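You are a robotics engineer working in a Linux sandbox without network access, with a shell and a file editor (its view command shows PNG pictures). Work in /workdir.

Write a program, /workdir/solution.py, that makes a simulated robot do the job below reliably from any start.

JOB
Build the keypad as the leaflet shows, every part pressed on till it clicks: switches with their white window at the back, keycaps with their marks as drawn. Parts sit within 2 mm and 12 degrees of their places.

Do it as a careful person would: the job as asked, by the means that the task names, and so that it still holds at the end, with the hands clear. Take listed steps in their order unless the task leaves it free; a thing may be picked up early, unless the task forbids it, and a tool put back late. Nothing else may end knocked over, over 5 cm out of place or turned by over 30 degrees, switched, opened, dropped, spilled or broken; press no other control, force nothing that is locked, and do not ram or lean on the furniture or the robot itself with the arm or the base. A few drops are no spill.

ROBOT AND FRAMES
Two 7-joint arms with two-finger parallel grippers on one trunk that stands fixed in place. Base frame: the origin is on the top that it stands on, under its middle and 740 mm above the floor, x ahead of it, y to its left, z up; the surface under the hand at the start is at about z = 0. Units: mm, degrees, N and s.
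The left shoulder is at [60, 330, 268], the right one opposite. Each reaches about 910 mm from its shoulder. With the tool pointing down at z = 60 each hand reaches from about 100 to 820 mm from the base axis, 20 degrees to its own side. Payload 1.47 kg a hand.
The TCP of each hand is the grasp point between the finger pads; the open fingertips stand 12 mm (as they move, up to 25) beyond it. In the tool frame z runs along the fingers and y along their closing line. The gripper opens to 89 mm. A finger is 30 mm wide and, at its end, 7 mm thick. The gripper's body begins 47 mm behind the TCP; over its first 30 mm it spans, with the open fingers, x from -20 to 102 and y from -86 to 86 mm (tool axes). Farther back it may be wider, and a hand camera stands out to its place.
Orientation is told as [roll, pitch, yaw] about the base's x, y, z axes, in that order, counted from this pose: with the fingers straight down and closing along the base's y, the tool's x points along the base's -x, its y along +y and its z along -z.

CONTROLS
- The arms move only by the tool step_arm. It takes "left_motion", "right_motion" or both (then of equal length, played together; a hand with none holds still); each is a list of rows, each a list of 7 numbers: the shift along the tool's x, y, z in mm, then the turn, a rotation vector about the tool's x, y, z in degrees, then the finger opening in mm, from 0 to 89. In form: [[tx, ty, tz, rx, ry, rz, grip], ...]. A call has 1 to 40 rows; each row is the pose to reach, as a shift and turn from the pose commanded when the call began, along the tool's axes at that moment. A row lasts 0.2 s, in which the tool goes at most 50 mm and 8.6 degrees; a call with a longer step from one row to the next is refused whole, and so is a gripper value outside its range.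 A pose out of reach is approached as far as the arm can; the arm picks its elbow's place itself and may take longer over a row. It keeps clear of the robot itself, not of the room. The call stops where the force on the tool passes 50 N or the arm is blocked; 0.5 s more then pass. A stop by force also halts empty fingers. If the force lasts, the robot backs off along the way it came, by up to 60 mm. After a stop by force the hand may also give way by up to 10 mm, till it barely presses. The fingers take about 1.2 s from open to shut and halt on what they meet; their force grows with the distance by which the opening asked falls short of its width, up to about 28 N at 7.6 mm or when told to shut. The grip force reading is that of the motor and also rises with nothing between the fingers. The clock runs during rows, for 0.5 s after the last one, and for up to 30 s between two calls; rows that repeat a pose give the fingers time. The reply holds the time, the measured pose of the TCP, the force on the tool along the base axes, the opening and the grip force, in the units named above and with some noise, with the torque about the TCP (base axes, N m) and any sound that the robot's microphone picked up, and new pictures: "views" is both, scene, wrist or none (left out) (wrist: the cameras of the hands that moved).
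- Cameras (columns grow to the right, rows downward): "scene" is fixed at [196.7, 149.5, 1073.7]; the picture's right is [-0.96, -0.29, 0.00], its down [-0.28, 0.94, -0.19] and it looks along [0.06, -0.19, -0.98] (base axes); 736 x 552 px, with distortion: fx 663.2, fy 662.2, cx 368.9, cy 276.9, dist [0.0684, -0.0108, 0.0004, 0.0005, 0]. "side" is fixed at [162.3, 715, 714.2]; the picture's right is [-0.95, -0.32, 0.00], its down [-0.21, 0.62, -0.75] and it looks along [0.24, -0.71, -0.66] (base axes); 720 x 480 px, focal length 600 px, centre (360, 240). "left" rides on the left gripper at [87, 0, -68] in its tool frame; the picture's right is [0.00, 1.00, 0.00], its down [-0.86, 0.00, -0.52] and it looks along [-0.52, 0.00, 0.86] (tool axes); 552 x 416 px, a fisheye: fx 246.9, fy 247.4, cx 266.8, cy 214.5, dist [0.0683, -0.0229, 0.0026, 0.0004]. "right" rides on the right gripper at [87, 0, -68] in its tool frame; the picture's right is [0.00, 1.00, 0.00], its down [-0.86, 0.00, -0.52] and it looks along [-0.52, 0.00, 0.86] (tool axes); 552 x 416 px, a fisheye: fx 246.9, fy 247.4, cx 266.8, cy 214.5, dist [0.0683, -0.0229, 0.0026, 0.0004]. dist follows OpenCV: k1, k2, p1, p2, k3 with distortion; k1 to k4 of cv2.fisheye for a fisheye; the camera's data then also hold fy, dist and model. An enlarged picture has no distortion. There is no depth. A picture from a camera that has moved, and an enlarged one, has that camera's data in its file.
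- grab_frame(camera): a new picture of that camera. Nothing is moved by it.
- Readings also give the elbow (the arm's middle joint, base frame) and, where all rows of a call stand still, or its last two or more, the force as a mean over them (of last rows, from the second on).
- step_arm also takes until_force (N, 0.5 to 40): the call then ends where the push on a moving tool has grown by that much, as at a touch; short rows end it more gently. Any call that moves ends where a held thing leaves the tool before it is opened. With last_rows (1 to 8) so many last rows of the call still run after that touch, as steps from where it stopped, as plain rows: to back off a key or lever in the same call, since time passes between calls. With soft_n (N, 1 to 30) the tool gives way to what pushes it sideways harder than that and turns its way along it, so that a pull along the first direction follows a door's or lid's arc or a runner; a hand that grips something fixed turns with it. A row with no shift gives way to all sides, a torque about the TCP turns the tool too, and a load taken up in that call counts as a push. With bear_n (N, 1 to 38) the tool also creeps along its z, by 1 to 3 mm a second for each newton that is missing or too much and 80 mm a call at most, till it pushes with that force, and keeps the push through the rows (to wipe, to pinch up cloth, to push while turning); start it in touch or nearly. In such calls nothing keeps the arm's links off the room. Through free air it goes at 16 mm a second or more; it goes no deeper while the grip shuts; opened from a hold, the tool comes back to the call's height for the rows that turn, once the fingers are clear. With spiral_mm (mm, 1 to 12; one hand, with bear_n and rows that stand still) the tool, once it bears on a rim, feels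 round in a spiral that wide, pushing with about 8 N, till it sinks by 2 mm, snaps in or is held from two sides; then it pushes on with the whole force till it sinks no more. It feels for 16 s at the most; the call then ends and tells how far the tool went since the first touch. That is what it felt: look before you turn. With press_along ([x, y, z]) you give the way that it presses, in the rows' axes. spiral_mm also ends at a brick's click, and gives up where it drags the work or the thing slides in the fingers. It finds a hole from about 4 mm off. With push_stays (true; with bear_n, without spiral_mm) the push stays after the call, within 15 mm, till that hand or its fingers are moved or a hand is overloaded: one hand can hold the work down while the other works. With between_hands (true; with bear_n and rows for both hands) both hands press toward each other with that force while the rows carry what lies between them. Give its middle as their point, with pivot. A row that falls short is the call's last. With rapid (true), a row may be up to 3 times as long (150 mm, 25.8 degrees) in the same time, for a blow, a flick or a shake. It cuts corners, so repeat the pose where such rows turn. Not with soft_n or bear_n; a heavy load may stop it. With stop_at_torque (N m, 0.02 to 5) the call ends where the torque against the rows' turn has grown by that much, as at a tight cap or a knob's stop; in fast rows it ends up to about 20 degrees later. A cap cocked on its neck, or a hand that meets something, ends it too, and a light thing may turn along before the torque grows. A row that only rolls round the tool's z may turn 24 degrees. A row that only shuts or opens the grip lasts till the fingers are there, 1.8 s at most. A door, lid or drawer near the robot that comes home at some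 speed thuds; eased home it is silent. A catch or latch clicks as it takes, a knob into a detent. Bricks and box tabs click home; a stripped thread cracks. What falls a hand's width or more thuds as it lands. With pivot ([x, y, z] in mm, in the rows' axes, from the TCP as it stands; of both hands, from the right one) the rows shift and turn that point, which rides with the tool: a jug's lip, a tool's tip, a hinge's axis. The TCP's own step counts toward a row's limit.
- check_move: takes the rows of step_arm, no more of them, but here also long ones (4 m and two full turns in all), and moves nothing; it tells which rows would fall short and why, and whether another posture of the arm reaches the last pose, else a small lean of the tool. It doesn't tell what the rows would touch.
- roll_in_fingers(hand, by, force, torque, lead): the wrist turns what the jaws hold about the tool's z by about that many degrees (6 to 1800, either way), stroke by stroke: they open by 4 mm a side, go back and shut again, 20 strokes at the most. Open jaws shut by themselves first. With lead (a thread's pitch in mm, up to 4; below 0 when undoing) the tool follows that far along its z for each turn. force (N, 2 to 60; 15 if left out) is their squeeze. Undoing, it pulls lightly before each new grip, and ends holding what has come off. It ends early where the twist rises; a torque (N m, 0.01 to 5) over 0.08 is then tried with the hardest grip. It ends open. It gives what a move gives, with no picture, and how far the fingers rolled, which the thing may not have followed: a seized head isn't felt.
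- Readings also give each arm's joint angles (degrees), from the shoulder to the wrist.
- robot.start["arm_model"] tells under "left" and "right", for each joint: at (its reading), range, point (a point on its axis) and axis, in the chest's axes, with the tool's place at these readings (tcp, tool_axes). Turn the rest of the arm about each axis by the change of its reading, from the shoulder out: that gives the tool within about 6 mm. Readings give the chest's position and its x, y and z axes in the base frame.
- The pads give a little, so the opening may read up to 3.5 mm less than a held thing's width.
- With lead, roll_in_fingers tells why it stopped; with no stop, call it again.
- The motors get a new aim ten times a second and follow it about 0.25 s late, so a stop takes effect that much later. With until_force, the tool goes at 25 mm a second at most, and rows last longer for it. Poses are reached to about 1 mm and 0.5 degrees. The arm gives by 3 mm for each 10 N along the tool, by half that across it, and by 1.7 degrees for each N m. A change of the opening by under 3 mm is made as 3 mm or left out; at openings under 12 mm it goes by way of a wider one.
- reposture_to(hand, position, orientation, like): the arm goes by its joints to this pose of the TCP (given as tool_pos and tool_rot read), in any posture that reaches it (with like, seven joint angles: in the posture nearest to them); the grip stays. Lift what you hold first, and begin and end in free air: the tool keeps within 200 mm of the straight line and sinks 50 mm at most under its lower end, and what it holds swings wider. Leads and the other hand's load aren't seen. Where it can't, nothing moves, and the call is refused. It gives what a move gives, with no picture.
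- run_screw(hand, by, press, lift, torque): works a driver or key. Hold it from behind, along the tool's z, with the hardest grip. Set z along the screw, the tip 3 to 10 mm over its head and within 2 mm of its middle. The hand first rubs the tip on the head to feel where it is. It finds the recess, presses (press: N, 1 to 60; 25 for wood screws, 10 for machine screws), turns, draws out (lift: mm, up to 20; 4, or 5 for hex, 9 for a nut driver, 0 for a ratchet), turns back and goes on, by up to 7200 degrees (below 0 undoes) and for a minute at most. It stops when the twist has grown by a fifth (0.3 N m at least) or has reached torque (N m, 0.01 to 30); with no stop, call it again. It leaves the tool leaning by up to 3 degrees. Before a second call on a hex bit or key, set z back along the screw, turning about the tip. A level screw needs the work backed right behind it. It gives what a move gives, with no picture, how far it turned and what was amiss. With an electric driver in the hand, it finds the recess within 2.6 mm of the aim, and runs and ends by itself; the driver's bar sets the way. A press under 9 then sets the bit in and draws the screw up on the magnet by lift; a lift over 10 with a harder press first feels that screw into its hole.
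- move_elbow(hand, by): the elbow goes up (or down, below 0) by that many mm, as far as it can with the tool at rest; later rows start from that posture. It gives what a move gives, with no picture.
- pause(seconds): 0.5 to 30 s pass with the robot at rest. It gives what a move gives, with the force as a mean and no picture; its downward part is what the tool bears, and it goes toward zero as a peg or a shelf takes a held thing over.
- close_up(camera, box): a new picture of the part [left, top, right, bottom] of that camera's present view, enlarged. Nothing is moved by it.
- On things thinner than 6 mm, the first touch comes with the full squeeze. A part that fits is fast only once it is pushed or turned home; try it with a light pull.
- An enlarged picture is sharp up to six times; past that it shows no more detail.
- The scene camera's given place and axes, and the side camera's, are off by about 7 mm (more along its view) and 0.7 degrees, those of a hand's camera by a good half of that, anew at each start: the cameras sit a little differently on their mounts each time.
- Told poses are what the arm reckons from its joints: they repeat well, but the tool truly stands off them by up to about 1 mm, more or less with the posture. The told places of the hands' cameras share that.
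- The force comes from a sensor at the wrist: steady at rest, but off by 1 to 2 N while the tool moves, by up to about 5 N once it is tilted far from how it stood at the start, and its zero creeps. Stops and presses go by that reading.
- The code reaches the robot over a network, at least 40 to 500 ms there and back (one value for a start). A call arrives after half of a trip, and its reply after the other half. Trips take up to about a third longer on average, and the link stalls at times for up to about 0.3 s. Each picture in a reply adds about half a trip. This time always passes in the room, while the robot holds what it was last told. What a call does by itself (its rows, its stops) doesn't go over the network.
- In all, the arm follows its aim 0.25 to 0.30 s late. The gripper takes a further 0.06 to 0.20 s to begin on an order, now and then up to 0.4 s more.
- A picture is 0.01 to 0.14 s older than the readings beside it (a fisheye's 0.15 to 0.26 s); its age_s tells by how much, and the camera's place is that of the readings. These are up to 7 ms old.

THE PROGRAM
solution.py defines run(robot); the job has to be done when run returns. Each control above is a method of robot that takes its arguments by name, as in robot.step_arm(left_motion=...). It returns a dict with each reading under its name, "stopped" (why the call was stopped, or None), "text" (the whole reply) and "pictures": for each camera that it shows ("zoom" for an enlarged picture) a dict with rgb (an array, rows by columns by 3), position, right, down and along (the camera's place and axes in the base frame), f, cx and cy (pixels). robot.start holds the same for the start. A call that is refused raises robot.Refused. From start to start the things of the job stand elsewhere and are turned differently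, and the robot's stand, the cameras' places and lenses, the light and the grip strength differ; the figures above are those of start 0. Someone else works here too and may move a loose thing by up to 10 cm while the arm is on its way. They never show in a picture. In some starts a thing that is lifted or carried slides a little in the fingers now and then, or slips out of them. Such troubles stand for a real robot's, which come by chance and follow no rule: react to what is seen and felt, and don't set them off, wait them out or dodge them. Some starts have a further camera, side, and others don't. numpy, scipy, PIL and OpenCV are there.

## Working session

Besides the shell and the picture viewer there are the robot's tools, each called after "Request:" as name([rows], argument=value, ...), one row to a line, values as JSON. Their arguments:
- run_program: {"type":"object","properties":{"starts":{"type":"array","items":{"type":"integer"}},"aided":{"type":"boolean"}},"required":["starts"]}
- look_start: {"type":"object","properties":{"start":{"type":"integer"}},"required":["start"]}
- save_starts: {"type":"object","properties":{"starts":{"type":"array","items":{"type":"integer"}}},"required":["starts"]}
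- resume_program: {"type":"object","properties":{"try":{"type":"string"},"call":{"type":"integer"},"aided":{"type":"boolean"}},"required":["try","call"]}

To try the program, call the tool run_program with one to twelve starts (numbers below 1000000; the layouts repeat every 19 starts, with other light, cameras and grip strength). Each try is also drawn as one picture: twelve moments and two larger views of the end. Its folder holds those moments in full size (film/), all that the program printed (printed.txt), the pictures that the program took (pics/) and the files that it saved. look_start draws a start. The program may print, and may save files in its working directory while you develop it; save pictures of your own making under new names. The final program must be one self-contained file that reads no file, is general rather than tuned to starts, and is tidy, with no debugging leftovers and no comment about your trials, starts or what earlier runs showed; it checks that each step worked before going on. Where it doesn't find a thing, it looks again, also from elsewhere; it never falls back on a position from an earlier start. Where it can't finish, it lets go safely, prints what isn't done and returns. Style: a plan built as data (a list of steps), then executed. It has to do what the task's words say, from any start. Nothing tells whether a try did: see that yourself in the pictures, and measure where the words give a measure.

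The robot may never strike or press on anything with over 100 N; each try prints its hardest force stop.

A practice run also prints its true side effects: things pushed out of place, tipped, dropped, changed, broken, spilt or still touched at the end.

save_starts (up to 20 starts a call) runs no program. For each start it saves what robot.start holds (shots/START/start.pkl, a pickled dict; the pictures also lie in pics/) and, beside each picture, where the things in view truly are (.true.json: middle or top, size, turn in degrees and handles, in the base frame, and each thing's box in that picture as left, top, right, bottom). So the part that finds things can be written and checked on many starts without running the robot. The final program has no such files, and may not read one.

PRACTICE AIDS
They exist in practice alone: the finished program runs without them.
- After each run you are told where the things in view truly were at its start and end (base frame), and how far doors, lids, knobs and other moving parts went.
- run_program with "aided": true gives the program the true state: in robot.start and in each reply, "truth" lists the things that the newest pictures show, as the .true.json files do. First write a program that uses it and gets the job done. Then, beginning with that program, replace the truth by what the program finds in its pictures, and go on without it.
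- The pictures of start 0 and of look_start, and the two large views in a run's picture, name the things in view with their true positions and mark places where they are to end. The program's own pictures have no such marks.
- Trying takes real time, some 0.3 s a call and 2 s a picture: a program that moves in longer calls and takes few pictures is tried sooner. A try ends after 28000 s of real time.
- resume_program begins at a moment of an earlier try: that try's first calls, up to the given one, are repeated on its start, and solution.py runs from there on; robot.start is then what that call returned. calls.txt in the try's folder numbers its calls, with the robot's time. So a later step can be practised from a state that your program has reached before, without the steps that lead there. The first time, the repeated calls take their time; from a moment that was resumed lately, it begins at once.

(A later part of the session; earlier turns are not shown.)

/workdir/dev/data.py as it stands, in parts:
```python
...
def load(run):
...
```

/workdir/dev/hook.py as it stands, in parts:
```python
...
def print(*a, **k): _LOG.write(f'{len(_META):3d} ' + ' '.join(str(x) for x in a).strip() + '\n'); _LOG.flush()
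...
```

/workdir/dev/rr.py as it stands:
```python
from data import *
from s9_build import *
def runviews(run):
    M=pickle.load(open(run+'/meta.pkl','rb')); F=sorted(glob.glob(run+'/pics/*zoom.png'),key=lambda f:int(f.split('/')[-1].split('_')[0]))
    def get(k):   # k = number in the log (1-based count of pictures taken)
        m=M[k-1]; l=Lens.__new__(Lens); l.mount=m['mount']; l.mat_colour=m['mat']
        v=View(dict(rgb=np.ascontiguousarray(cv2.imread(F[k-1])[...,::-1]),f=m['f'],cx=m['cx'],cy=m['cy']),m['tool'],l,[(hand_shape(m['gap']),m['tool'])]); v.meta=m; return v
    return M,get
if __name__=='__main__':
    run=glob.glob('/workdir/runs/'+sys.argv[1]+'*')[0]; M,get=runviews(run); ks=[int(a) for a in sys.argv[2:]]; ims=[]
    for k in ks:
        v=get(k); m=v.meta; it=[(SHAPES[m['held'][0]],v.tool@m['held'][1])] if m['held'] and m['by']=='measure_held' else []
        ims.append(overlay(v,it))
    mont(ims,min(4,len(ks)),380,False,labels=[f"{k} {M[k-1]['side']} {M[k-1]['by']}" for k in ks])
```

Request:
run_program(starts=[3,10,11,17], aided=true)

```text
start 3: the program ran to its end; ended at 1308 s after 960 calls; force stops 0; side effects: none; picture: runs/021_start3/film.png
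truly, at the start (base frame, mm): keypad case middle [335.0, -15.0, 26.0], turned 62.0 degrees; key switch middle [160.0, 260.0, 17.0], turned 150.0 degrees; key switch middle [170.0, 197.0, 17.0], turned 27.0 degrees; key switch middle [213.0, 118.0, 17.0], turned 15.0 degrees; key switch middle [301.0, 327.0, 17.0], turned -79.0 degrees; key switch middle [302.0, 217.0, 19.0], turned 1.0 degrees; key switch middle [327.0, 129.0, 17.0], turned 117.0 degrees; red keycap middle [266.0, -174.0, 13.0], turned 75.0 degrees; white keycap middle [211.0, -73.0, 13.0], turned -126.0 degrees; blue keycap middle [371.0, -260.0, 13.0], turned -145.0 degrees; yellow keycap middle [199.0, -262.0, 13.0], turned 161.0 degrees; grey keycap middle [293.0, -138.0, 13.0], turned -89.0 degrees; green keycap middle [214.0, -214.0, 13.0], turned -125.0 degrees; knurled knob middle [345.0, -166.0, 16.0], turned 94.0 degrees; knurled knob middle [325.0, -278.0, 16.0], turned 110.0 degrees; controller module middle [435.0, 278.0, 14.0], turned -62.0 degrees
truly, at the end (base frame, mm): keypad case middle [335.0, -15.0, 26.0], turned 62.0 degrees; key switch middle [160.0, 260.0, 17.0], turned 150.0 degrees; key switch middle [318.0, -43.0, 31.0], turned 63.0 degrees; key switch middle [326.0, -184.0, 16.0], turned 138.0 degrees; key switch middle [387.0, 343.0, 8.0], turned 81.0 degrees; key switch middle [302.0, 217.0, 19.0], turned 1.0 degrees; key switch middle [310.0, -59.0, 31.0], turned 62.0 degrees; red keycap middle [310.0, -59.0, 42.0], turned 63.0 degrees; white keycap middle [318.0, -43.0, 42.0], turned 62.0 degrees; blue keycap middle [371.0, -260.0, 13.0], turned -145.0 degrees; yellow keycap middle [199.0, -262.0, 13.0], turned 161.0 degrees; grey keycap middle [293.0, -138.0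, 13.0], turned -89.0 degrees; green keycap middle [214.0, -214.0, 13.0], turned -125.0 degrees; knurled knob middle [390.0, 17.0, 40.0], turned 150.0 degrees; knurled knob middle [376.0, -10.0, 40.0], turned 49.0 degrees; controller module middle [327.0, 35.0, 41.0], turned 62.0 degrees
 67 Trouble: the switch slipped out of the left hand.
 82 Trouble: the switch isn't as it was.
173 The keypad is built.

start 10: the program ran to its end; ended at 1195 s after 743 calls; force stops 0; side effects: none; picture: runs/021_start10/film.png
truly, at the start (base frame, mm): keypad case middle [359.0, -42.0, 26.0], turned -90.0 degrees; key switch middle [282.0, 213.0, 19.0], turned 0.0 degrees; key switch middle [283.0, 163.0, 19.0], turned 0.0 degrees; key switch middle [283.0, 113.0, 19.0], turned 0.0 degrees; key switch middle [460.0, 256.0, 17.0], turned -161.0 degrees; key switch middle [393.0, 147.0, 17.0], turned 128.0 degrees; key switch middle [442.0, 56.0, 17.0], turned -9.0 degrees; red keycap middle [307.0, -220.0, 13.0], turned 135.0 degrees; white keycap middle [252.0, -94.0, 13.0], turned -174.0 degrees; blue keycap middle [363.0, -294.0, 13.0], turned -161.0 degrees; yellow keycap middle [289.0, -296.0, 13.0], turned 174.0 degrees; grey keycap middle [360.0, -174.0, 13.0], turned -80.0 degrees; green keycap middle [245.0, -249.0, 13.0], turned 36.0 degrees; knurled knob middle [384.0, 101.0, 16.0], turned 134.0 degrees; knurled knob middle [495.0, -348.0, 16.0], turned -21.0 degrees; controller module middle [376.0, 276.0, 14.0], turned 52.0 degrees
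truly, at the end (base frame, mm): keypad case middle [359.0, -41.0, 26.0], turned -90.0 degrees; key switch middle [282.0, 213.0, 19.0], turned 0.0 degrees; key switch middle [283.0, 163.0, 19.0], turned 0.0 degrees; key switch middle [283.0, 113.0, 19.0], turned 0.0 degrees; key switch middle [361.0, -9.0, 31.0], turned -89.0 degrees; key switch middle [393.0, 147.0, 17.0], turned 128.0 degrees; key switch middle [361.0, 10.0, 31.0], turned -90.0 degrees; red keycap middle [307.0, -220.0, 13.0], turned 135.0 degrees; white keycap middle [252.0, -94.0, 13.0], turned -174.0 degrees; blue keycap middle [363.0, -293.0, 13.0], turned -161.0 degrees; yellow keycap middle [289.0, -296.0, 13.0], turned 174.0 degrees; grey keycap middle [360.0, -174.0, 13.0], turned -80.0 degrees; green keycap middle [245.0, -249.0, 13.0], turned 36.0 degrees; knurled knob middle [384.0, 101.0, 16.0], turned 134.0 degrees; knurled knob middle [495.0, -348.0, 16.0], turned -21.0 degrees; controller module middle [385.0, 351.0, 7.0], turned 0.0 degrees
 77 Trouble: the fingers didn't shut on the display as they should.
 92 Trouble: the display slipped out of the left hand.
107 Trouble: the display slipped out of the left hand.
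134 Trouble: the controller slipped out of the right hand.
207 Not done: the controller at 40, 30 mm from the case's middle.

start 11: the program ran to its end; ended at 2225 s after 1846 calls; force stops 0; side effects: none; picture: runs/021_start11/film.png
truly, at the start (base frame, mm): keypad case middle [295.0, -69.0, 26.0], turned -15.0 degrees; key switch middle [203.0, 212.0, 17.0], turned -26.0 degrees; key switch middle [173.0, 100.0, 17.0], turned 124.0 degrees; key switch middle [182.0, 59.0, 17.0], turned -170.0 degrees; key switch middle [354.0, 193.0, 17.0], turned -69.0 degrees; key switch middle [302.0, 129.0, 19.0], turned 1.0 degrees; key switch middle [346.0, 38.0, 17.0], turned -50.0 degrees; red keycap middle [304.0, -288.0, 13.0], turned 28.0 degrees; white keycap middle [202.0, -216.0, 13.0], turned 71.0 degrees; blue keycap middle [310.0, -367.0, 13.0], turned 105.0 degrees; yellow keycap middle [245.0, -381.0, 13.0], turned -55.0 degrees; grey keycap middle [369.0, -256.0, 13.0], turned -163.0 degrees; green keycap middle [239.0, -320.0, 13.0], turned -31.0 degrees; knurled knob middle [408.0, -194.0, 16.0], turned -26.0 degrees; knurled knob middle [338.0, -418.0, 8.0], turned -112.0 degrees; controller module middle [341.0, 159.0, 14.0], turned 5.0 degrees
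truly, at the end (base frame, mm): keypad case middle [328.0, -140.0, 26.0], turned 9.0 degrees; key switch middle [206.0, 212.0, 17.0], turned -26.0 degrees; key switch middle [176.0, 101.0, 17.0], turned 124.0 degrees; key switch middle [296.0, -142.0, 31.0], turned 8.0 degrees; key switch middle [357.0, 193.0, 17.0], turned -69.0 degrees; key switch middle [305.0, 129.0, 19.0], turned 1.0 degrees; key switch middle [277.0, -145.0, 31.0], turned 8.0 degrees; red keycap middle [277.0, -145.0, 42.0], turned 9.0 degrees; white keycap middle [296.0, -142.0, 42.0], turned 9.0 degrees; blue keycap middle [312.0, -366.0, 13.0], turned 105.0 degrees; yellow keycap middle [247.0, -380.0, 13.0], turned -55.0 degrees; grey keycap middle [372.0, -256.0, 13.0], turned -163.0 degrees; green keycap middle [241.0, -319.0, 13.0], turned -31.0 degrees; knurled knob middle [357.0, -170.0, 40.0], turned -134.0 degrees; knurled knob middle [386.0, -165.0, 40.0], turned -174.0 degrees; controller module middle [364.0, -104.0, 40.0], turned 9.0 degrees
111 Trouble: the red cap doesn't go in.
133 Trouble: the red cap doesn't go in.
155 Trouble: the red cap doesn't go in.
177 Trouble: the red cap doesn't go in.
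243 The keypad is built.

start 17: the program ran to its end; ended at 935 s after 671 calls; force stops 0; side effects: none; picture: runs/021_start17/film.png
truly, at the start (base frame, mm): keypad case middle [358.0, -40.0, 26.0], turned -90.0 degrees; key switch middle [282.0, 214.0, 19.0], turned 0.0 degrees; key switch middle [221.0, 148.0, 17.0], turned -112.0 degrees; key switch middle [273.0, 78.0, 17.0], turned -95.0 degrees; key switch middle [385.0, 222.0, 17.0], turned 152.0 degrees; key switch middle [352.0, 165.0, 19.0], turned 0.0 degrees; key switch middle [407.0, 64.0, 17.0], turned 128.0 degrees; red keycap middle [343.0, -215.0, 13.0], turned -165.0 degrees; white keycap middle [260.0, -134.0, 13.0], turned 95.0 degrees; blue keycap middle [425.0, -276.0, 13.0], turned -47.0 degrees; yellow keycap middle [292.0, -326.0, 13.0], turned 143.0 degrees; grey keycap middle [359.0, -146.0, 13.0], turned 26.0 degrees; green keycap middle [254.0, -252.0, 13.0], turned -1.0 degrees; knurled knob middle [474.0, -157.0, 16.0], turned -9.0 degrees; knurled knob middle [430.0, -357.0, 16.0], turned 19.0 degrees; controller module middle [387.0, 268.0, 14.0], turned 46.0 degrees
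truly, at the end (base frame, mm): keypad case middle [358.0, -41.0, 26.0], turned -90.0 degrees; key switch middle [282.0, 215.0, 19.0], turned 0.0 degrees; key switch middle [360.0, -9.0, 31.0], turned -90.0 degrees; key switch middle [273.0, 78.0, 17.0], turned -95.0 degrees; key switch middle [385.0, 222.0, 17.0], turned 152.0 degrees; key switch middle [352.0, 165.0, 19.0], turned 0.0 degrees; key switch middle [360.0, 10.0, 31.0], turned -89.0 degrees; red keycap middle [360.0, 10.0, 42.0], turned -89.0 degrees; white keycap middle [360.0, -9.0, 42.0], turned -90.0 degrees; blue keycap middle [425.0, -276.0, 13.0], turned -47.0 degrees; yellow keycap middle [292.0, -325.0, 13.0], turned 143.0 degrees; grey keycap middle [359.0, -146.0, 13.0], turned 26.0 degrees; green keycap middle [254.0, -252.0, 13.0], turned -1.0 degrees; knurled knob middle [324.0, -65.0, 40.0], turned -99.0 degrees; knurled knob middle [324.0, -95.0, 40.0], turned -79.0 degrees; controller module middle [388.0, -81.0, 40.0], turned -90.0 degrees
133 The keypad is built.
```

```bash
cd /workdir; W=200 dev/lg 021_start17 'step|peck|pressed|height|seated|held|pick|set down|Trouble' 84 133
```

```text
 86 held 40.0 [-1.25 0.11 0.21] [1.45 -0.3 -1.6] 0.84 [0.83, 0.82, 0.82]
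 88 held 40.0 [-0.26 -0.02 0.93] [-0.78 0.41 0.74] 0.78 [0.78, 0.61, 0.78]
 89 peck [0. 0.] [0.11 -0.1] [0.34 -0.35 0.09 0.13 -0.4 -0.11] 0.76 [-2.01 0.62 -7.27] 1
 89 height 0.76 [0.34 -0.35] 1
 91 seated [-0.15 0.03 0.08 -0.89 0.07 -0.51] 0.91
 91 ==== step controller (40.0, 30.0, 11.0)
 91 STATE 8 pick_one call 370 t [540.5]
 91 pick right controller [387.28 268.32 13.7] 0.31 4.07 17.8 [0. 0. -2.93] [0. 0. -1.]
 94 held 18.0 [-0.06 0.07 0.87] [-0.15 0.13 0.18] 0.71 [0.71, 0.59, 0.71]
 96 held 18.0 [0.08 0.01 -0.02] [-0.22 -0.17 -0.24] 0.74 [0.73, 0.74, 0.73]
 97 peck [0. 0.] [0.19 -0.02] [-1.23 -0.25 -0. 0.15 0.11 0.01] 1.39 [0.43 1.63 -10.66] 0
 97 height -0.81 [-1.64 -0.26] 1
 99 seated [0.15 -0.02 0.79 -0.57 -1.77 0.07] 0.82
 99 ==== step red cap (-51.05, 2.0, 6.8)
 99 STATE 10 pick_one call 403 t [585.4]
 99 pick right red cap [343.27 -216.77 14.04] 0.88 2.75 17.36 [0. 0. 2.07] [0. 0. -1.]
102 held 17.3 [0.16 -0. 0.52] [-0.86 0.15 0.26] 0.81 [0.8, 0.81, 0.79]
104 held 17.3 [0.2 -0.03 -0.12] [0.03 0.29 0.19] 0.82 [0.82, 0.82, 0.81]
105 peck [0. 0.] [-0.04 -0.09] [0.07 -0.17 0. 0.14 -0.07 0.08] 1.88 [-0.4 -0.36 -1.91] 0
105 pressed True 1.5 [-1.37 -1.38 8.44]
105 height 0.38 [-0.21 -0.46] 1
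107 seated [-0.07 -0.36 0.96 0.89 0.84 0.51] 0.89
107 ==== step white cap (-32.0, 2.0, 6.8)
107 STATE 12 pick_one call 445 t [637.9]
107 pick right white cap [259.28 -134.75 13.34] 0.45 2.94 17.36 [7.5 0. 2.07] [0. 0. -1.]
110 held 17.3 [0.29 0.05 -0.07] [0. -0.08 0.15] 0.6 [0.6, 0.6, 0.59]
112 held 16.4 [0.05 0.05 3.07] [0.16 0.71 -0.18] 0.63 [0.36, 0.32, 0.63]
113 peck [0. 0.] [-0.8 -0.06] [0.72 0.33 -0.02 -0.01 -0.12 0.13] 2.23 [-0.4 -0.41 -2.93] 0
113 peck [0.55 0.] [0.4 0.04] [0.92 0.33 -0.03 -0.01 -0.12 0.13] 2.23 [-1.28 -1.33 -4.46] 0
113 peck [0.28 0.48] [0.5 0.44] [0.43 0.23 -0.02 -0.01 -0.12 0.13] 2.13 [-0.15 -1.1 -2.82] 0
113 peck [-0.27 0.48] [-1.11 1.44] [0.33 0.43 -0.02 -0.01 -0.12 0.13] 2.12 [-0.24 -1.21 -3.45] 0
113 peck [-0.55 0.] [-0.9 -0.36] [0.42 0.23 -0.01 -0.01 -0.02 0.13] 2.44 [0.91 -0.38 -2.83] 0
113 peck [-0.28 -0.48] [-0.81 -1.26] [0.52 -0.17 -0.02 -0.11 -0.12 0.13] 2.13 [-0.36 -0.18 -2.28] 0
113 peck [0.28 -0.48] [0.29 -0.66] [0.32 -0.46 -0.02 -0.01 -0.12 0.13] 2.42 [-0.13 -0.4 -2.4] 0
114 held 16.4 [-0. -0. 0.17] [-0.02 0.36 -0.08] 0.65 [0.65, 0.65, 0.65]
115 peck [1.1 0.] [1.26 -0.1] [0.89 0. -0. -0. 0.1 0.1] 2.13 [-0.93 -0.3 -2.06] 0
115 peck [0.89 0.65] [0.96 0.91] [0.79 0.3 0.01 -0. 0.2 0.1] 1.74 [-1.1 -0.47 -2.9] 0
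115 pressed True 1.1 [-2.1 -2.45 8.37]
115 height 0.64 [0.5 0.4] 1
117 seated [-0.03 -0.15 0.71 0.03 0.22 -0.19] 0.83
117 ==== step knob (24.0, -34.0, 2.5)
117 STATE 14 pick_one call 550 t [771.7]
117 pick right knob [473.04 -157.37 15.65] 0.71 1.99 19.93 [0. 0. 2.1] [0. 0. -1.]
120 held 19.6 [-0.55 0.02 -0.23] [-0.17 -1.4 0.06] 0.77 [0.76, 0.76, 0.77]
122 held 19.6 [-0.35 -0.01 0.41] [-0.06 0.31 0.02] 0.82 [0.82, 0.82, 0.82]
123 peck [0. 0.] [0.13 0.] [-0.34 0.11 -0.01 0.02 -0.13 0.1] 8.21 [-0.68 0.35 -0.1] 0
123 pressed True 2.4 [-1.11 -0.99 9.62]
123 height -0.99 [-0.69 0.35] 1
125 seated [0.04 0.13 0.41 0.69 -0. -0.5] 0.74
125 ==== step knob (54.0, -34.0, 2.5)
125 STATE 16 pick_one call 595 t [834.5]
125 pick right knob [429.19 -356.81 16.37] 1.03 1.79 19.93 [0. 0. 1.6] [0. 0. -1.]
128 held 19.6 [-0.35 0. 0.92] [0.04 0.41 0.06] 0.79 [0.79, 0.79, 0.79]
130 held 19.6 [-0.23 0.02 0.05] [0.06 -0.45 0.06] 0.78 [0.78, 0.77, 0.78]
131 peck [0. 0.] [0.33 0.27] [-0.57 -0.32 0. -0.2 -0.15 -0.04] 9.01 [-1.94 -0.45 -0.84] 0
131 peck [0.55 0.] [0.73 -0.23] [-0.57 -0.63 0. -0.2 -0.05 -0.04] 10.01 [1. 1.36 -4.54] 0
131 peck [0.28 0.48] [0.63 0.27] [0.23 -0.32 0. -0.2 -0.05 -0.04] 10.51 [0.94 1.24 -4.71] 0
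131 peck [-0.27 0.48] [-0.67 0.47] [-0.57 0.08 0. -0.1 -0.15 -0.04] 9.81 [-1.87 -1.61 -1.58] 0
131 peck [-0.55 0.] [-0.67 0.07] [-0.57 -0.22 -0. -0.2 0.05 -0.04] 8.31 [-0.79 -0.16 -0.28] 0
131 pressed True 1.6 [-2.13 0.26 9.86]
131 height -0.39 [-0.79 -0.4] 1
133 seated [-0.05 0.27 -0.02 -0.47 0.34 -0.41] 0.84
```

```bash
cd /workdir; W=190 dev/lg 021_start11 'step|peck|pressed|height|seated|held|pick|case|set down|Trouble|REPLY' 90 125 | head -70
```

```text
 92 held 17.9 [0.03 0.07 0.65] [-0.6 -0.04 0.69] 0.58 [0.58, 0.47, 0.58]
 93 case 1 [0.31 0.56 0.12 -0.02 -0.08 0.1] 30.12 0.7
 94 held 17.9 [-0.08 -0.08 0.16] [-0.19 0.34 0.17] 0.68 [0.68, 0.67, 0.68]
 95 case 2 [-0.03 -0.01 -0.12 0.01 -0. 0.] 30.0 0.68
 95 peck [0. 0.] [0.4 -0.03] [-0.66 -0.17 0. 0.11 0.01 -0.14] 2.44 [1.37 -3.16 -11.39] 0
 95 height -0.36 [-0.69 0.14] 1
 97 case 1 [-0.23 0.26 0.17 0.01 -0.02 0.09] 30.17 0.72
 97 seated [-0.15 -0.12 0.58 0.84 0.29 0.46] 0.77
 97 ==== step red cap (-51.05, 2.0, 6.8)
 97 STATE 9 pick_one call 360 t [502.1]
 97 pick right red cap [303.84 -288.08 13.42] 0.55 3.39 17.36 [0. 0. 2.07] [0. 0. -1.]
100 held 17.3 [0.12 -0.04 -0.07] [-0.23 0.29 -0.01] 0.83 [0.83, 0.83, 0.79]
101 case 1 [-0.17 -0.29 0.22 -0.06 -0.03 -0.06] 30.39 0.6
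102 held 17.3 [0.13 0.01 -0.14] [-0.17 -0.13 -0.06] 0.85 [0.85, 0.85, 0.85]
103 case 2 [0.06 -0.02 -0.16 -0.07 -0.06 0.] 30.23 0.63
103 peck [0. 0.] [-0.02 0.93] [0.04 -0.02 -0. -0.13 0.04 -0.1] 2.1 [0.15 -0.04 -2.55] 0
103 peck [0.55 0.] [-0.19 -0.07] [0.58 0.45 -0. -0.13 0.04 -0.1] 2.3 [-0.34 -0.88 -3.76] 0
103 peck [0.28 0.48] [0.66 0.01] [0.53 0.26 -0. -0.13 0.04 -0.1] 2.4 [-0.07 -0.77 -2.95] 0
103 peck [-0.27 0.48] [-0.42 0.22] [-0.15 0.45 -0. -0.13 0.04 -0.1] 2.5 [-0.08 -0.01 -1.28] 0
103 peck [-0.55 0.] [-0.45 0.11] [-0.1 0.23 -0. -0.13 0.04 -0.1] 2.3 [0.35 -0.5 -3.65] 0
103 peck [-0.28 -0.48] [-0.19 -0.48] [-0.25 0.06 0. -0.13 0.04 -0.] 2.29 [0.66 -1.31 -3.96] 0
103 peck [0.28 -0.48] [0.37 -0.32] [0.27 -0.29 0. -0.13 0.04 -0.1] 2.3 [0.14 0.57 -1.69] 0
104 held 17.3 [0.22 0.02 -0.07] [-0.16 0.07 -0.12] 0.85 [0.85, 0.85, 0.85]
105 case 1 [-0.12 0.19 0.19 0.02 0.12 -0.1] 30.42 0.66
105 peck [1.1 0.] [1.64 0.41] [0.51 0.09 -0. -0.17 -0.02 -0.32] 2.86 [-0.81 -0.94 -2.5] 0
105 peck [0.89 0.65] [0.7 1.9] [0.7 0.04 -0. -0.07 -0.11 -0.11] 3.06 [-2.7 -1.65 -2.26] 0
105 peck [0.34 1.05] [0.19 0.81] [0.67 0.67 -0.01 0.23 -0.01 -0.12] 2.96 [-0.12 -4.93 -6.42] 0
105 peck [-0.34 1.05] [0.46 1.04] [-0.21 0.5 -0. 0.03 0.18 -0.32] 3.06 [3.18 -1.7 -3.37] 0
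105 peck [-0.89 0.65] [-1.41 0.63] [-0. 0.86 -0.01 0.13 0.09 -0.12] 2.46 [0.25 -3.85 -4.72] 0
105 peck [-1.1 0.] [-0.38 0.23] [-0.53 0.07 0. -0.17 0.18 -0.32] 3.16 [4.1 -0.2 -4.97] 0
105 peck [-0.89 -0.65] [-1.75 -0.21] [-0.41 -0.59 0.01 -0.17 0.08 -0.22] 2.26 [1.68 1.58 -2.28] 0
106 held 17.3 [0.1 0. 0.07] [0.02 0.07 -0.] 0.86 [0.86, 0.85, 0.83]
107 case 1 [0.34 -0.12 -0.36 0.02 0.04 0.] 30.06 0.68
107 peck [-0.34 -1.05] [-0.71 -0.86] [0.23 -0.81 0.01 -0.02 0.02 -0.22] 2.52 [0.01 -1.05 -3.17] 0
107 peck [0.34 -1.05] [0.35 -1.15] [0.19 -0.59 0.01 0.08 0.02 -0.22] 2.42 [0.69 -1.94 -5.31] 0
107 peck [0.89 -0.65] [1.27 -0.06] [0.38 -0.64 0. 0.08 0.02 -0.22] 3.42 [-0.77 -2.32 -4.92] 0
107 peck [1.7 0.] [2.06 0.14] [0.59 -0.28 0. 0.08 0.02 -0.22] 2.52 [-0.3 -2.33 -4.22] 0
107 peck [1.53 0.74] [0.95 -0.47] [0.79 0.08 -0. 0.28 -0.08 -0.02] 3.22 [-1.08 -4.19 -5.91] 0
107 peck [1.06 1.33] [1.08 0.73] [1.16 1.01 -0.01 0.48 0.02 -0.12] 3.72 [1.04 -3.8 -7.07] 0
107 peck [0.38 1.66] [0.42 1.33] [0.34 1.45 -0.01 0.48 0.21 -0.22] 3.82 [1.01 -2.68 -4.94] 0
108 held 16.6 [0.1 -0.03 0.04] [0.07 0.08 0.03] 0.88 [0.88, 0.87, 0.88]
109 case 1 [-0.23 -0.01 0.22 -0. -0.03 0.01] 30.28 0.66
109 peck [-0.38 1.66] [-0.74 2.35] [-0.7 2.13 -0.01 0.05 0.02 -0.08] 4.38 [-0.22 -2.65 -8.8] 0
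109 peck [-1.06 1.33] [-0.77 1.11] [-0.72 1.3 0. 0.45 0.42 -0.28] 3.69 [2.01 -2.99 -7.05] 0
109 peck [-1.53 0.74] [-0.62 0.55] [-0.76 0.8 0.01 0.15 0.42 -0.28] 3.49 [3.44 -2.27 -6.87] 0
109 peck [-1.7 0.] [-1.23 0.2] [-1.32 0.64 0.01 0.05 0.42 -0.38] 3.69 [2.03 -3.26 -7.81] 0
109 peck [-1.53 -0.74] [-0.53 0.12] [-0.88 -0. 0.01 -0.05 0.32 -0.28] 3.49 [3.74 -0.25 -4.53] 0
109 peck [-1.06 -1.33] [-1.25 -1.35] [-0.39 -0.14 0.01 -0.05 0.12 -0.18] 2.49 [0.88 1.85 -3.3] 0
109 peck [-0.38 -1.66] [-0.23 -2.15] [-0.62 -1.32 0.02 0.05 0.12 -0.18] 2.39 [0.07 -0.46 -2.72] 0
110 held 16.6 [0.07 -0.03 0.09] [0.07 0.12 0.02] 0.87 [0.87, 0.87, 0.87]
111 case 1 [0.63 -0.73 0.11 0.01 -0.02 0.65] 30.39 0.65
111 peck [0.38 -1.66] [0.38 -1.67] [0.27 -0.51 -0. -0.18 -0.23 -0.01] 2.4 [1.45 1.28 -3.66] 0
111 peck [1.06 -1.33] [0.54 -1.09] [1.04 -1.13 -0.01 -0.17 -0.33 0.09] 3.3 [-1.65 0.98 -2.22] 0
111 peck [1.53 -0.74] [1.67 -1.5] [1.22 -0.45 -0.01 0.02 -0.23 -0.01] 2.31 [-0.24 -0.91 -3.69] 0
111 Trouble: the red cap doesn't go in.
121 ==== step red cap (-51.05, 2.0, 6.8)
122 held 16.6 [0.01 -0. 0.07] [0.08 0.33 0.04] 0.86 [0.86, 0.86, 0.86]
123 case 1 [-0.65 -0.22 0.82 -0.05 -0.07 -0.13] 30.17 0.62
124 held 16.6 [0.07 -0.02 0.01] [0.08 -0.08 0.03] 0.88 [0.88, 0.87, 0.88]
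125 case 2 [0.42 0.19 -0.02 -0.07 0.01 -0.08] 30.15 0.61
125 peck [0. 0.] [-0. -0.21] [0.52 0.59 -0.01 0.1 0.25 -0.19] 3.49 [1.71 -3.15 -7.82] 0
125 peck [0.55 0.] [0.17 0.05] [0.58 -0.36 -0.01 0. 0.05 -0.09] 2.69 [1.19 0.45 -2.79] 0
125 peck [0.28 0.48] [0.25 0.35] [0.52 0.59 -0.01 0.1 0.05 -0.09] 3.39 [-0.16 -1.58 -4.98] 0
125 peck [-0.27 0.48] [-0.63 0.57] [0.49 0.49 -0.01 0.1 0.15 -0.19] 2.39 [3.85 -1.85 -5.29] 0
125 peck [-0.55 0.] [0.15 -0.04] [0.2 0.56 -0. 0.1 0.25 -0.19] 3.59 [3.11 -3.14 -7.72] 0
125 peck [-0.28 -0.48] [0.03 -0.11] [0.02 -0.11 0. 0. 0.05 -0.09] 2.79 [0.17 -0.45 -3.09] 0
125 peck [0.28 -0.48] [-0.25 -0.36] [0.49 0.08 -0.01 0. -0.05 -0.09] 2.78 [0.23 -0.54 -4.79] 0
```

```bash
cd /workdir; python - <<'EOF'
import pickle, numpy as np, math
for r in ['021_start11']:
    M=pickle.load(open(f'runs/{r}/meta.pkl','rb')); last=None
    for k,m in enumerate(M):
        c=m['case']
        if c is not None and (last is None or np.linalg.norm(c[:2,3]-last[:2,3])>2):
            print(k+1,m['by'],c[:2,3].round(1),round(math.degrees(math.atan2(c[1,0],c[0,0])),1),end=' | '); last=c
EOF
echo; W=170 dev/lg 021_start11 'step|pressed|height|seated|pick |set down|Trouble|REPLY|room' 0 90;  W=150 dev/lg 021_start11 'step|pressed|height|seated|pick |set down|Trouble|REPLY' 126 243
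```

```text
11 look_from [293.3 -68.4] -15.1 | 112 look_from [294.8 -69.9] -14.7 | 150 measure_held [296.5 -71.3] -14.1 | 174 measure_held [299.2 -72.4] -13.2 | 178 look_from [301.2 -73.2] -13.0 | 203 look_from [ 327.  -138.7] 8.6 | 
 20 room -679.5 505.5 481.5 3 [((0.96), 342.0, 158.0), ((0.94), 244.0, -380.0), ((0.92), 310.0, -366.0), ((0.92), 338.0, -416.0), ((0.91), 434.0, 4.0), ((0.89), 304.0, -2
 65 ==== step switch (-51.05, 2.0, 0.0)
 65 pick right switch [346.47 37.22 17.93] 0.09 3.68 14.38 [0. 0. 1.53] [0. 0. -1.]
 71 pressed True 1.3 [-0.46 -3.15 10.53]
 71 height 0.02 [-0.18 0.17] 1
 73 seated [-0.09 0.06 0.79 -0.22 -1.25 -0.14] 0.78
 73 ==== step switch (-32.0, 2.0, 0.0)
 73 pick left switch [182.17 59.3 17.17] 0.04 4.17 14.38 [4.5 0. 1.53] [0. 0. -1.]
 79 pressed True 2.1 [-1.36 3.1 12.16]
 79 height 0.46 [0.26 0.1] 1
 81 seated [-0.16 0.01 0.67 -0.01 -0.65 -0.51] 0.84
 81 ==== step display (-32.0, 44.0, 11.2)
 81 pick right display [430.81 3.47 10.12] 30.54 8.42 39.9 [0. 13.43 -7.83] [-0. -0.26 -0.97]
 87 height -0.84 [-0.19 0.05] 1
 89 seated [0.29 -0.15 -0.32 -5.07 0.3 -0.31] 0.85
 89 ==== step controller (40.0, 30.0, 11.0)
 89 pick right controller [340.33 158.58 14.19] 0.34 5.02 17.8 [1.5 0. -2.93] [0. 0. -1.]
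133 Trouble: the red cap doesn't go in.
143 ==== step red cap (-51.05, 2.0, 6.8)
155 Trouble: the red cap doesn't go in.
165 ==== step red cap (-51.05, 2.0, 6.8)
177 Trouble: the red cap doesn't go in.
187 ==== step red cap (-51.05, 2.0, 6.8)
193 Trouble: the case isn't where it was.
193 REPLY right 1895 ['heard: thud', 'stopped (right hand): the held thing left the tool; the commanded pose is now the measured one']
217 ==== step red cap (-51.05, 2.0, 6.8)
217 pressed False 2.2 [-2.17 -2.64 34.16]
219 seated [0.12 0.14 0.82 1.03 0.26 -0.29] 0.87
219 ==== step white cap (-32.0, 2.0, 6.8)
219 pick left white cap [201.82 -216.43 13.39] 0.22 5.1 17.36 [7.5 0. 2.07] [0. 0. -1.]
225 pressed True 1.5 [-1.03 3.06 10.07]
225 height 0.22 [-0.07 0.36] 1
227 seated [-0.03 -0.03 0.68 -0.1 0.32 0.01] 0.65
227 ==== step knob (24.0, -34.0, 2.5)
227 pick left knob [427.11 -196.9 16.44] 0.24 1.83 19.93 [0. 7.5 2.1] [0. 0. -1.]
233 pressed True 2.1 [0. 3.15 9.95]
233 height -0.35 [-0.34 0.01] 1
235 seated [0.07 0.02 -0.14 -0.11 -0.42 0.19] 0.77
235 ==== step knob (54.0, -34.0, 2.5)
235 pick right knob [337.63 -417.73 7.79] 0.67 2.18 19.93 [0. 1.5 2.1] [0. 0. -1.]
241 pressed True 2.2 [-0.41 0.78 7.34]
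241 height -0.82 [-0.74 0.13] 1
243 seated [0.12 0.09 -0.54 -0.21 -0.64 0.55] 0.72
```

```bash
cd /workdir; W=185 dev/lg 021_start10 'step|peck|height|seated|pick |held|set down|Trouble|REPLY|shut|refit|inspect|comb|handover' 72 165
```

```text
 72 held 14.5 [0.11 -0.04 -0.14] [0.23 -0.01 0.22] 0.81 [0.81, 0.81, 0.65]
 73 peck [0. 0.] [0.28 -0.16] [-0.23 0.02 0.01 0.24 0.11 -0.17] 2.31 [-0.83 0.13 0.09] 0
 73 height -0.08 [-0.63 0.22] 1
 75 seated [-0.2 0.01 0.99 0.03 -2.98 0.13] 0.81
 75 ==== step display (-32.0, 44.0, 11.2)
 75 pick right display [326.99 85.03 14.55] 10.48 6.79 10.8 [0. -2.5 1.92] [0. 0. -1.]
 77 refit 0.83 0.8 [0.73 -0.02 -1.22 0.37 -0.84 0.08]
 77 shut [-0.13 -0.58 0.41 0.11 0.16 0.02] 12.5 10.8 [-0.12 -0.55 2.08]
 77 Trouble: the fingers didn't shut on the display as they should.
 90 inspect 3 [340.5 73.5 13.] display 0.83 0.25 [332.11 70.07 12.83] 178.43 -164.48
 90 ==== step display (-32.0, 44.0, 11.2)
 90 pick left display [332.1 70.11 14.33] 178.43 15.04 0.72 [-3. 5.05 -1.75] [-0. 0. 1.]
 92 refit 0.76 0.77 [-0.46 0.33 0.87 -2.15 -0.29 0.2]
 92 REPLY left 551 ["stopped in row 6 (left hand): the force on the tool changed by as much as was asked; the commanded pose now lies on the row's line, as far along as the tool got"]
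 92 shut [-0.17 -0.2 -0.24 0.18 0.05 -0.18] 1.3 0.72 [-0.33 0.28 0.24]
 92 REPLY left 562 ['stopped in row 4 (left hand): the held thing left the tool; the commanded pose is now the measured one']
 92 Trouble: the display slipped out of the left hand.
105 inspect 3 [337.5 82.5 13.] display 0.84 0.22 [328. 84.09 15.76] 152.22 -177.52
105 ==== step display (-32.0, 44.0, 11.2)
105 pick left display [328.02 83.39 17.09] 152.22 14.25 0.72 [0. 5.05 -1.75] [-0. 0. 1.]
107 refit 0.79 0.78 [-0.01 0.07 -0.17 0.07 0.15 -0.01]
107 shut [-0.06 0.04 0.36 0.09 0.21 0.06] 0.7 0.72 [-0.3 -0.1 0.8]
107 Trouble: the display slipped out of the left hand.
120 inspect 3 [321. 81. 13.] display 0.8 0.18 [327.85 76.42 15.75] 98.22 176.97
120 ==== step display (-32.0, 44.0, 11.2)
120 pick left display [327.77 74.94 15.97] 98.22 29.21 39.9 [-0. -7.09 -7.5] [-0. -1. -0.]
122 refit 0.86 0.87 [0.21 -0.1 0.26 0.15 -0.19 -0.24]
122 shut [-0.12 0.16 0.41 -0.19 -0.08 -0.13] 39.9 39.9 [-0.59 0.79 1.94]
123 held 39.9 [-0.5 0.2 1.87] [-0.01 0.44 -0.18] 0.85 [0.61, 0.57, 0.85]
123 handover left [-0.74 0.07 -0.66] 15.9 [0. 0. -2.45] [0. 0. -1.]
124 held 39.9 [-0.07 0. 0.05] [-0.32 0.22 -0.19] 0.71 [0.71, 0.47, 0.63]
126 refit 0.86 0.86 [-0.74 1.64 -0.56 -2.97 0.44 -0.07]
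126 shut [-0.27 0.03 0.1 -0.06 0.07 -0.06] 16.5 15.9 [-0.17 -0.35 0.05]
127 held 16.5 [-0.59 0.11 0.65] [-0.1 0.1 0.29] 0.75 [0.75, 0.74, 0.75]
129 held 16.5 [-0.1 -0.01 0.11] [-0.05 -0.14 -0.09] 0.79 [0.79, 0.79, 0.79]
130 peck [0. 0.] [0.07 -0.14] [0.47 -0.53 0. -0.27 0.21 -0.01] 2.48 [-1.02 0.75 -8.94] 0
130 height 0.07 [0.46 -0.43] 1
132 seated [-0.19 -0.27 -0.2 1.34 0.26 0.27] 0.89
132 ==== step controller (40.0, 30.0, 11.0)
132 pick right controller [376.23 275.82 13.96] 0.55 4.49 17.8 [0. 0. -2.93] [0. 0. -1.]
134 refit 0.8 0.78 [0.1 0.04 0.12 0.5 -0.35 0.09]
134 shut [-0.16 0.2 0.2 -0.01 0.08 0.11] 18.2 17.8 [-0.52 -0.54 -0.03]
134 REPLY right 819 ['stopped in row 4 (right hand): the held thing left the tool; the commanded pose is now the measured one']
134 Trouble: the controller slipped out of the right hand.
147 inspect 3 [387. 349.5 5.] controller 0.85 0.01 [384.32 351.22 4.9] 168.56 0.12
147 ==== step controller (40.0, 30.0, 11.0)
147 Trouble: no controller can be gripped.
157 ==== step controller (40.0, 30.0, 11.0)
157 Trouble: no controller can be gripped.
```

```bash
cd /workdir; W=150 dev/lg 021_start11 'peck|Trouble|REPLY|held|case' 191 193 | tail -9; dev/lg 021_start10 STATE 140 160; cd dev; python rr.py 021_start10 76 77 88 89 145 146 147 132
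```

```text
191 peck [0.28 0.48] [-0.54 0.63] [0.73 -0.14 -0.02 0.01 0.17 -0.03] 1.51 [1.52 -2.94 -6.19] 1
191 peck [-0.27 0.48] [0.11 0.28] [0.57 0.5 -0.01 0.01 0.18 -0.13] 2.12 [4.83 -0.62 -3.92] 1
191 peck [-0.55 0.] [-0.35 0.49] [0.14 -0.02 -0. -0.08 -0.03 0.06] 2.71 [3.52 0.05 -4.2] 1
191 peck [-0.28 -0.48] [-0.43 -0.31] [-0.25 0.07 0.01 0.01 0.07 -0.03] 3.01 [1.5 -0.43 -2.77] 1
191 peck [0.28 -0.48] [0.26 -0.06] [0.81 -0.27 -0.03 -0.09 -0.23 -0.04] 3.41 [0.14 -1.34 -3.64] 1
192 held 16.0 [0.2 -0.05 2.24] [0.36 1.64 0.73] 0.79 [0.48, 0.47, 0.77]
193 case 1 [-1.1 -0.76 0.57 -0.01 0.02 0.92] 30.91 0.29
193 Trouble: the case isn't where it was.
193 REPLY right 1895 ['heard: thud', 'stopped (right hand): the held thing left the tool; the commanded pose is now the measured one']
147 STATE 15 pick_one call 556 t [898.2]
147 STATE 16 take_stock call 556 t [898.2]
157 STATE 17 pick_one call 587 t [946.3]
157 STATE 18 take_stock call 587 t [946.3]
```

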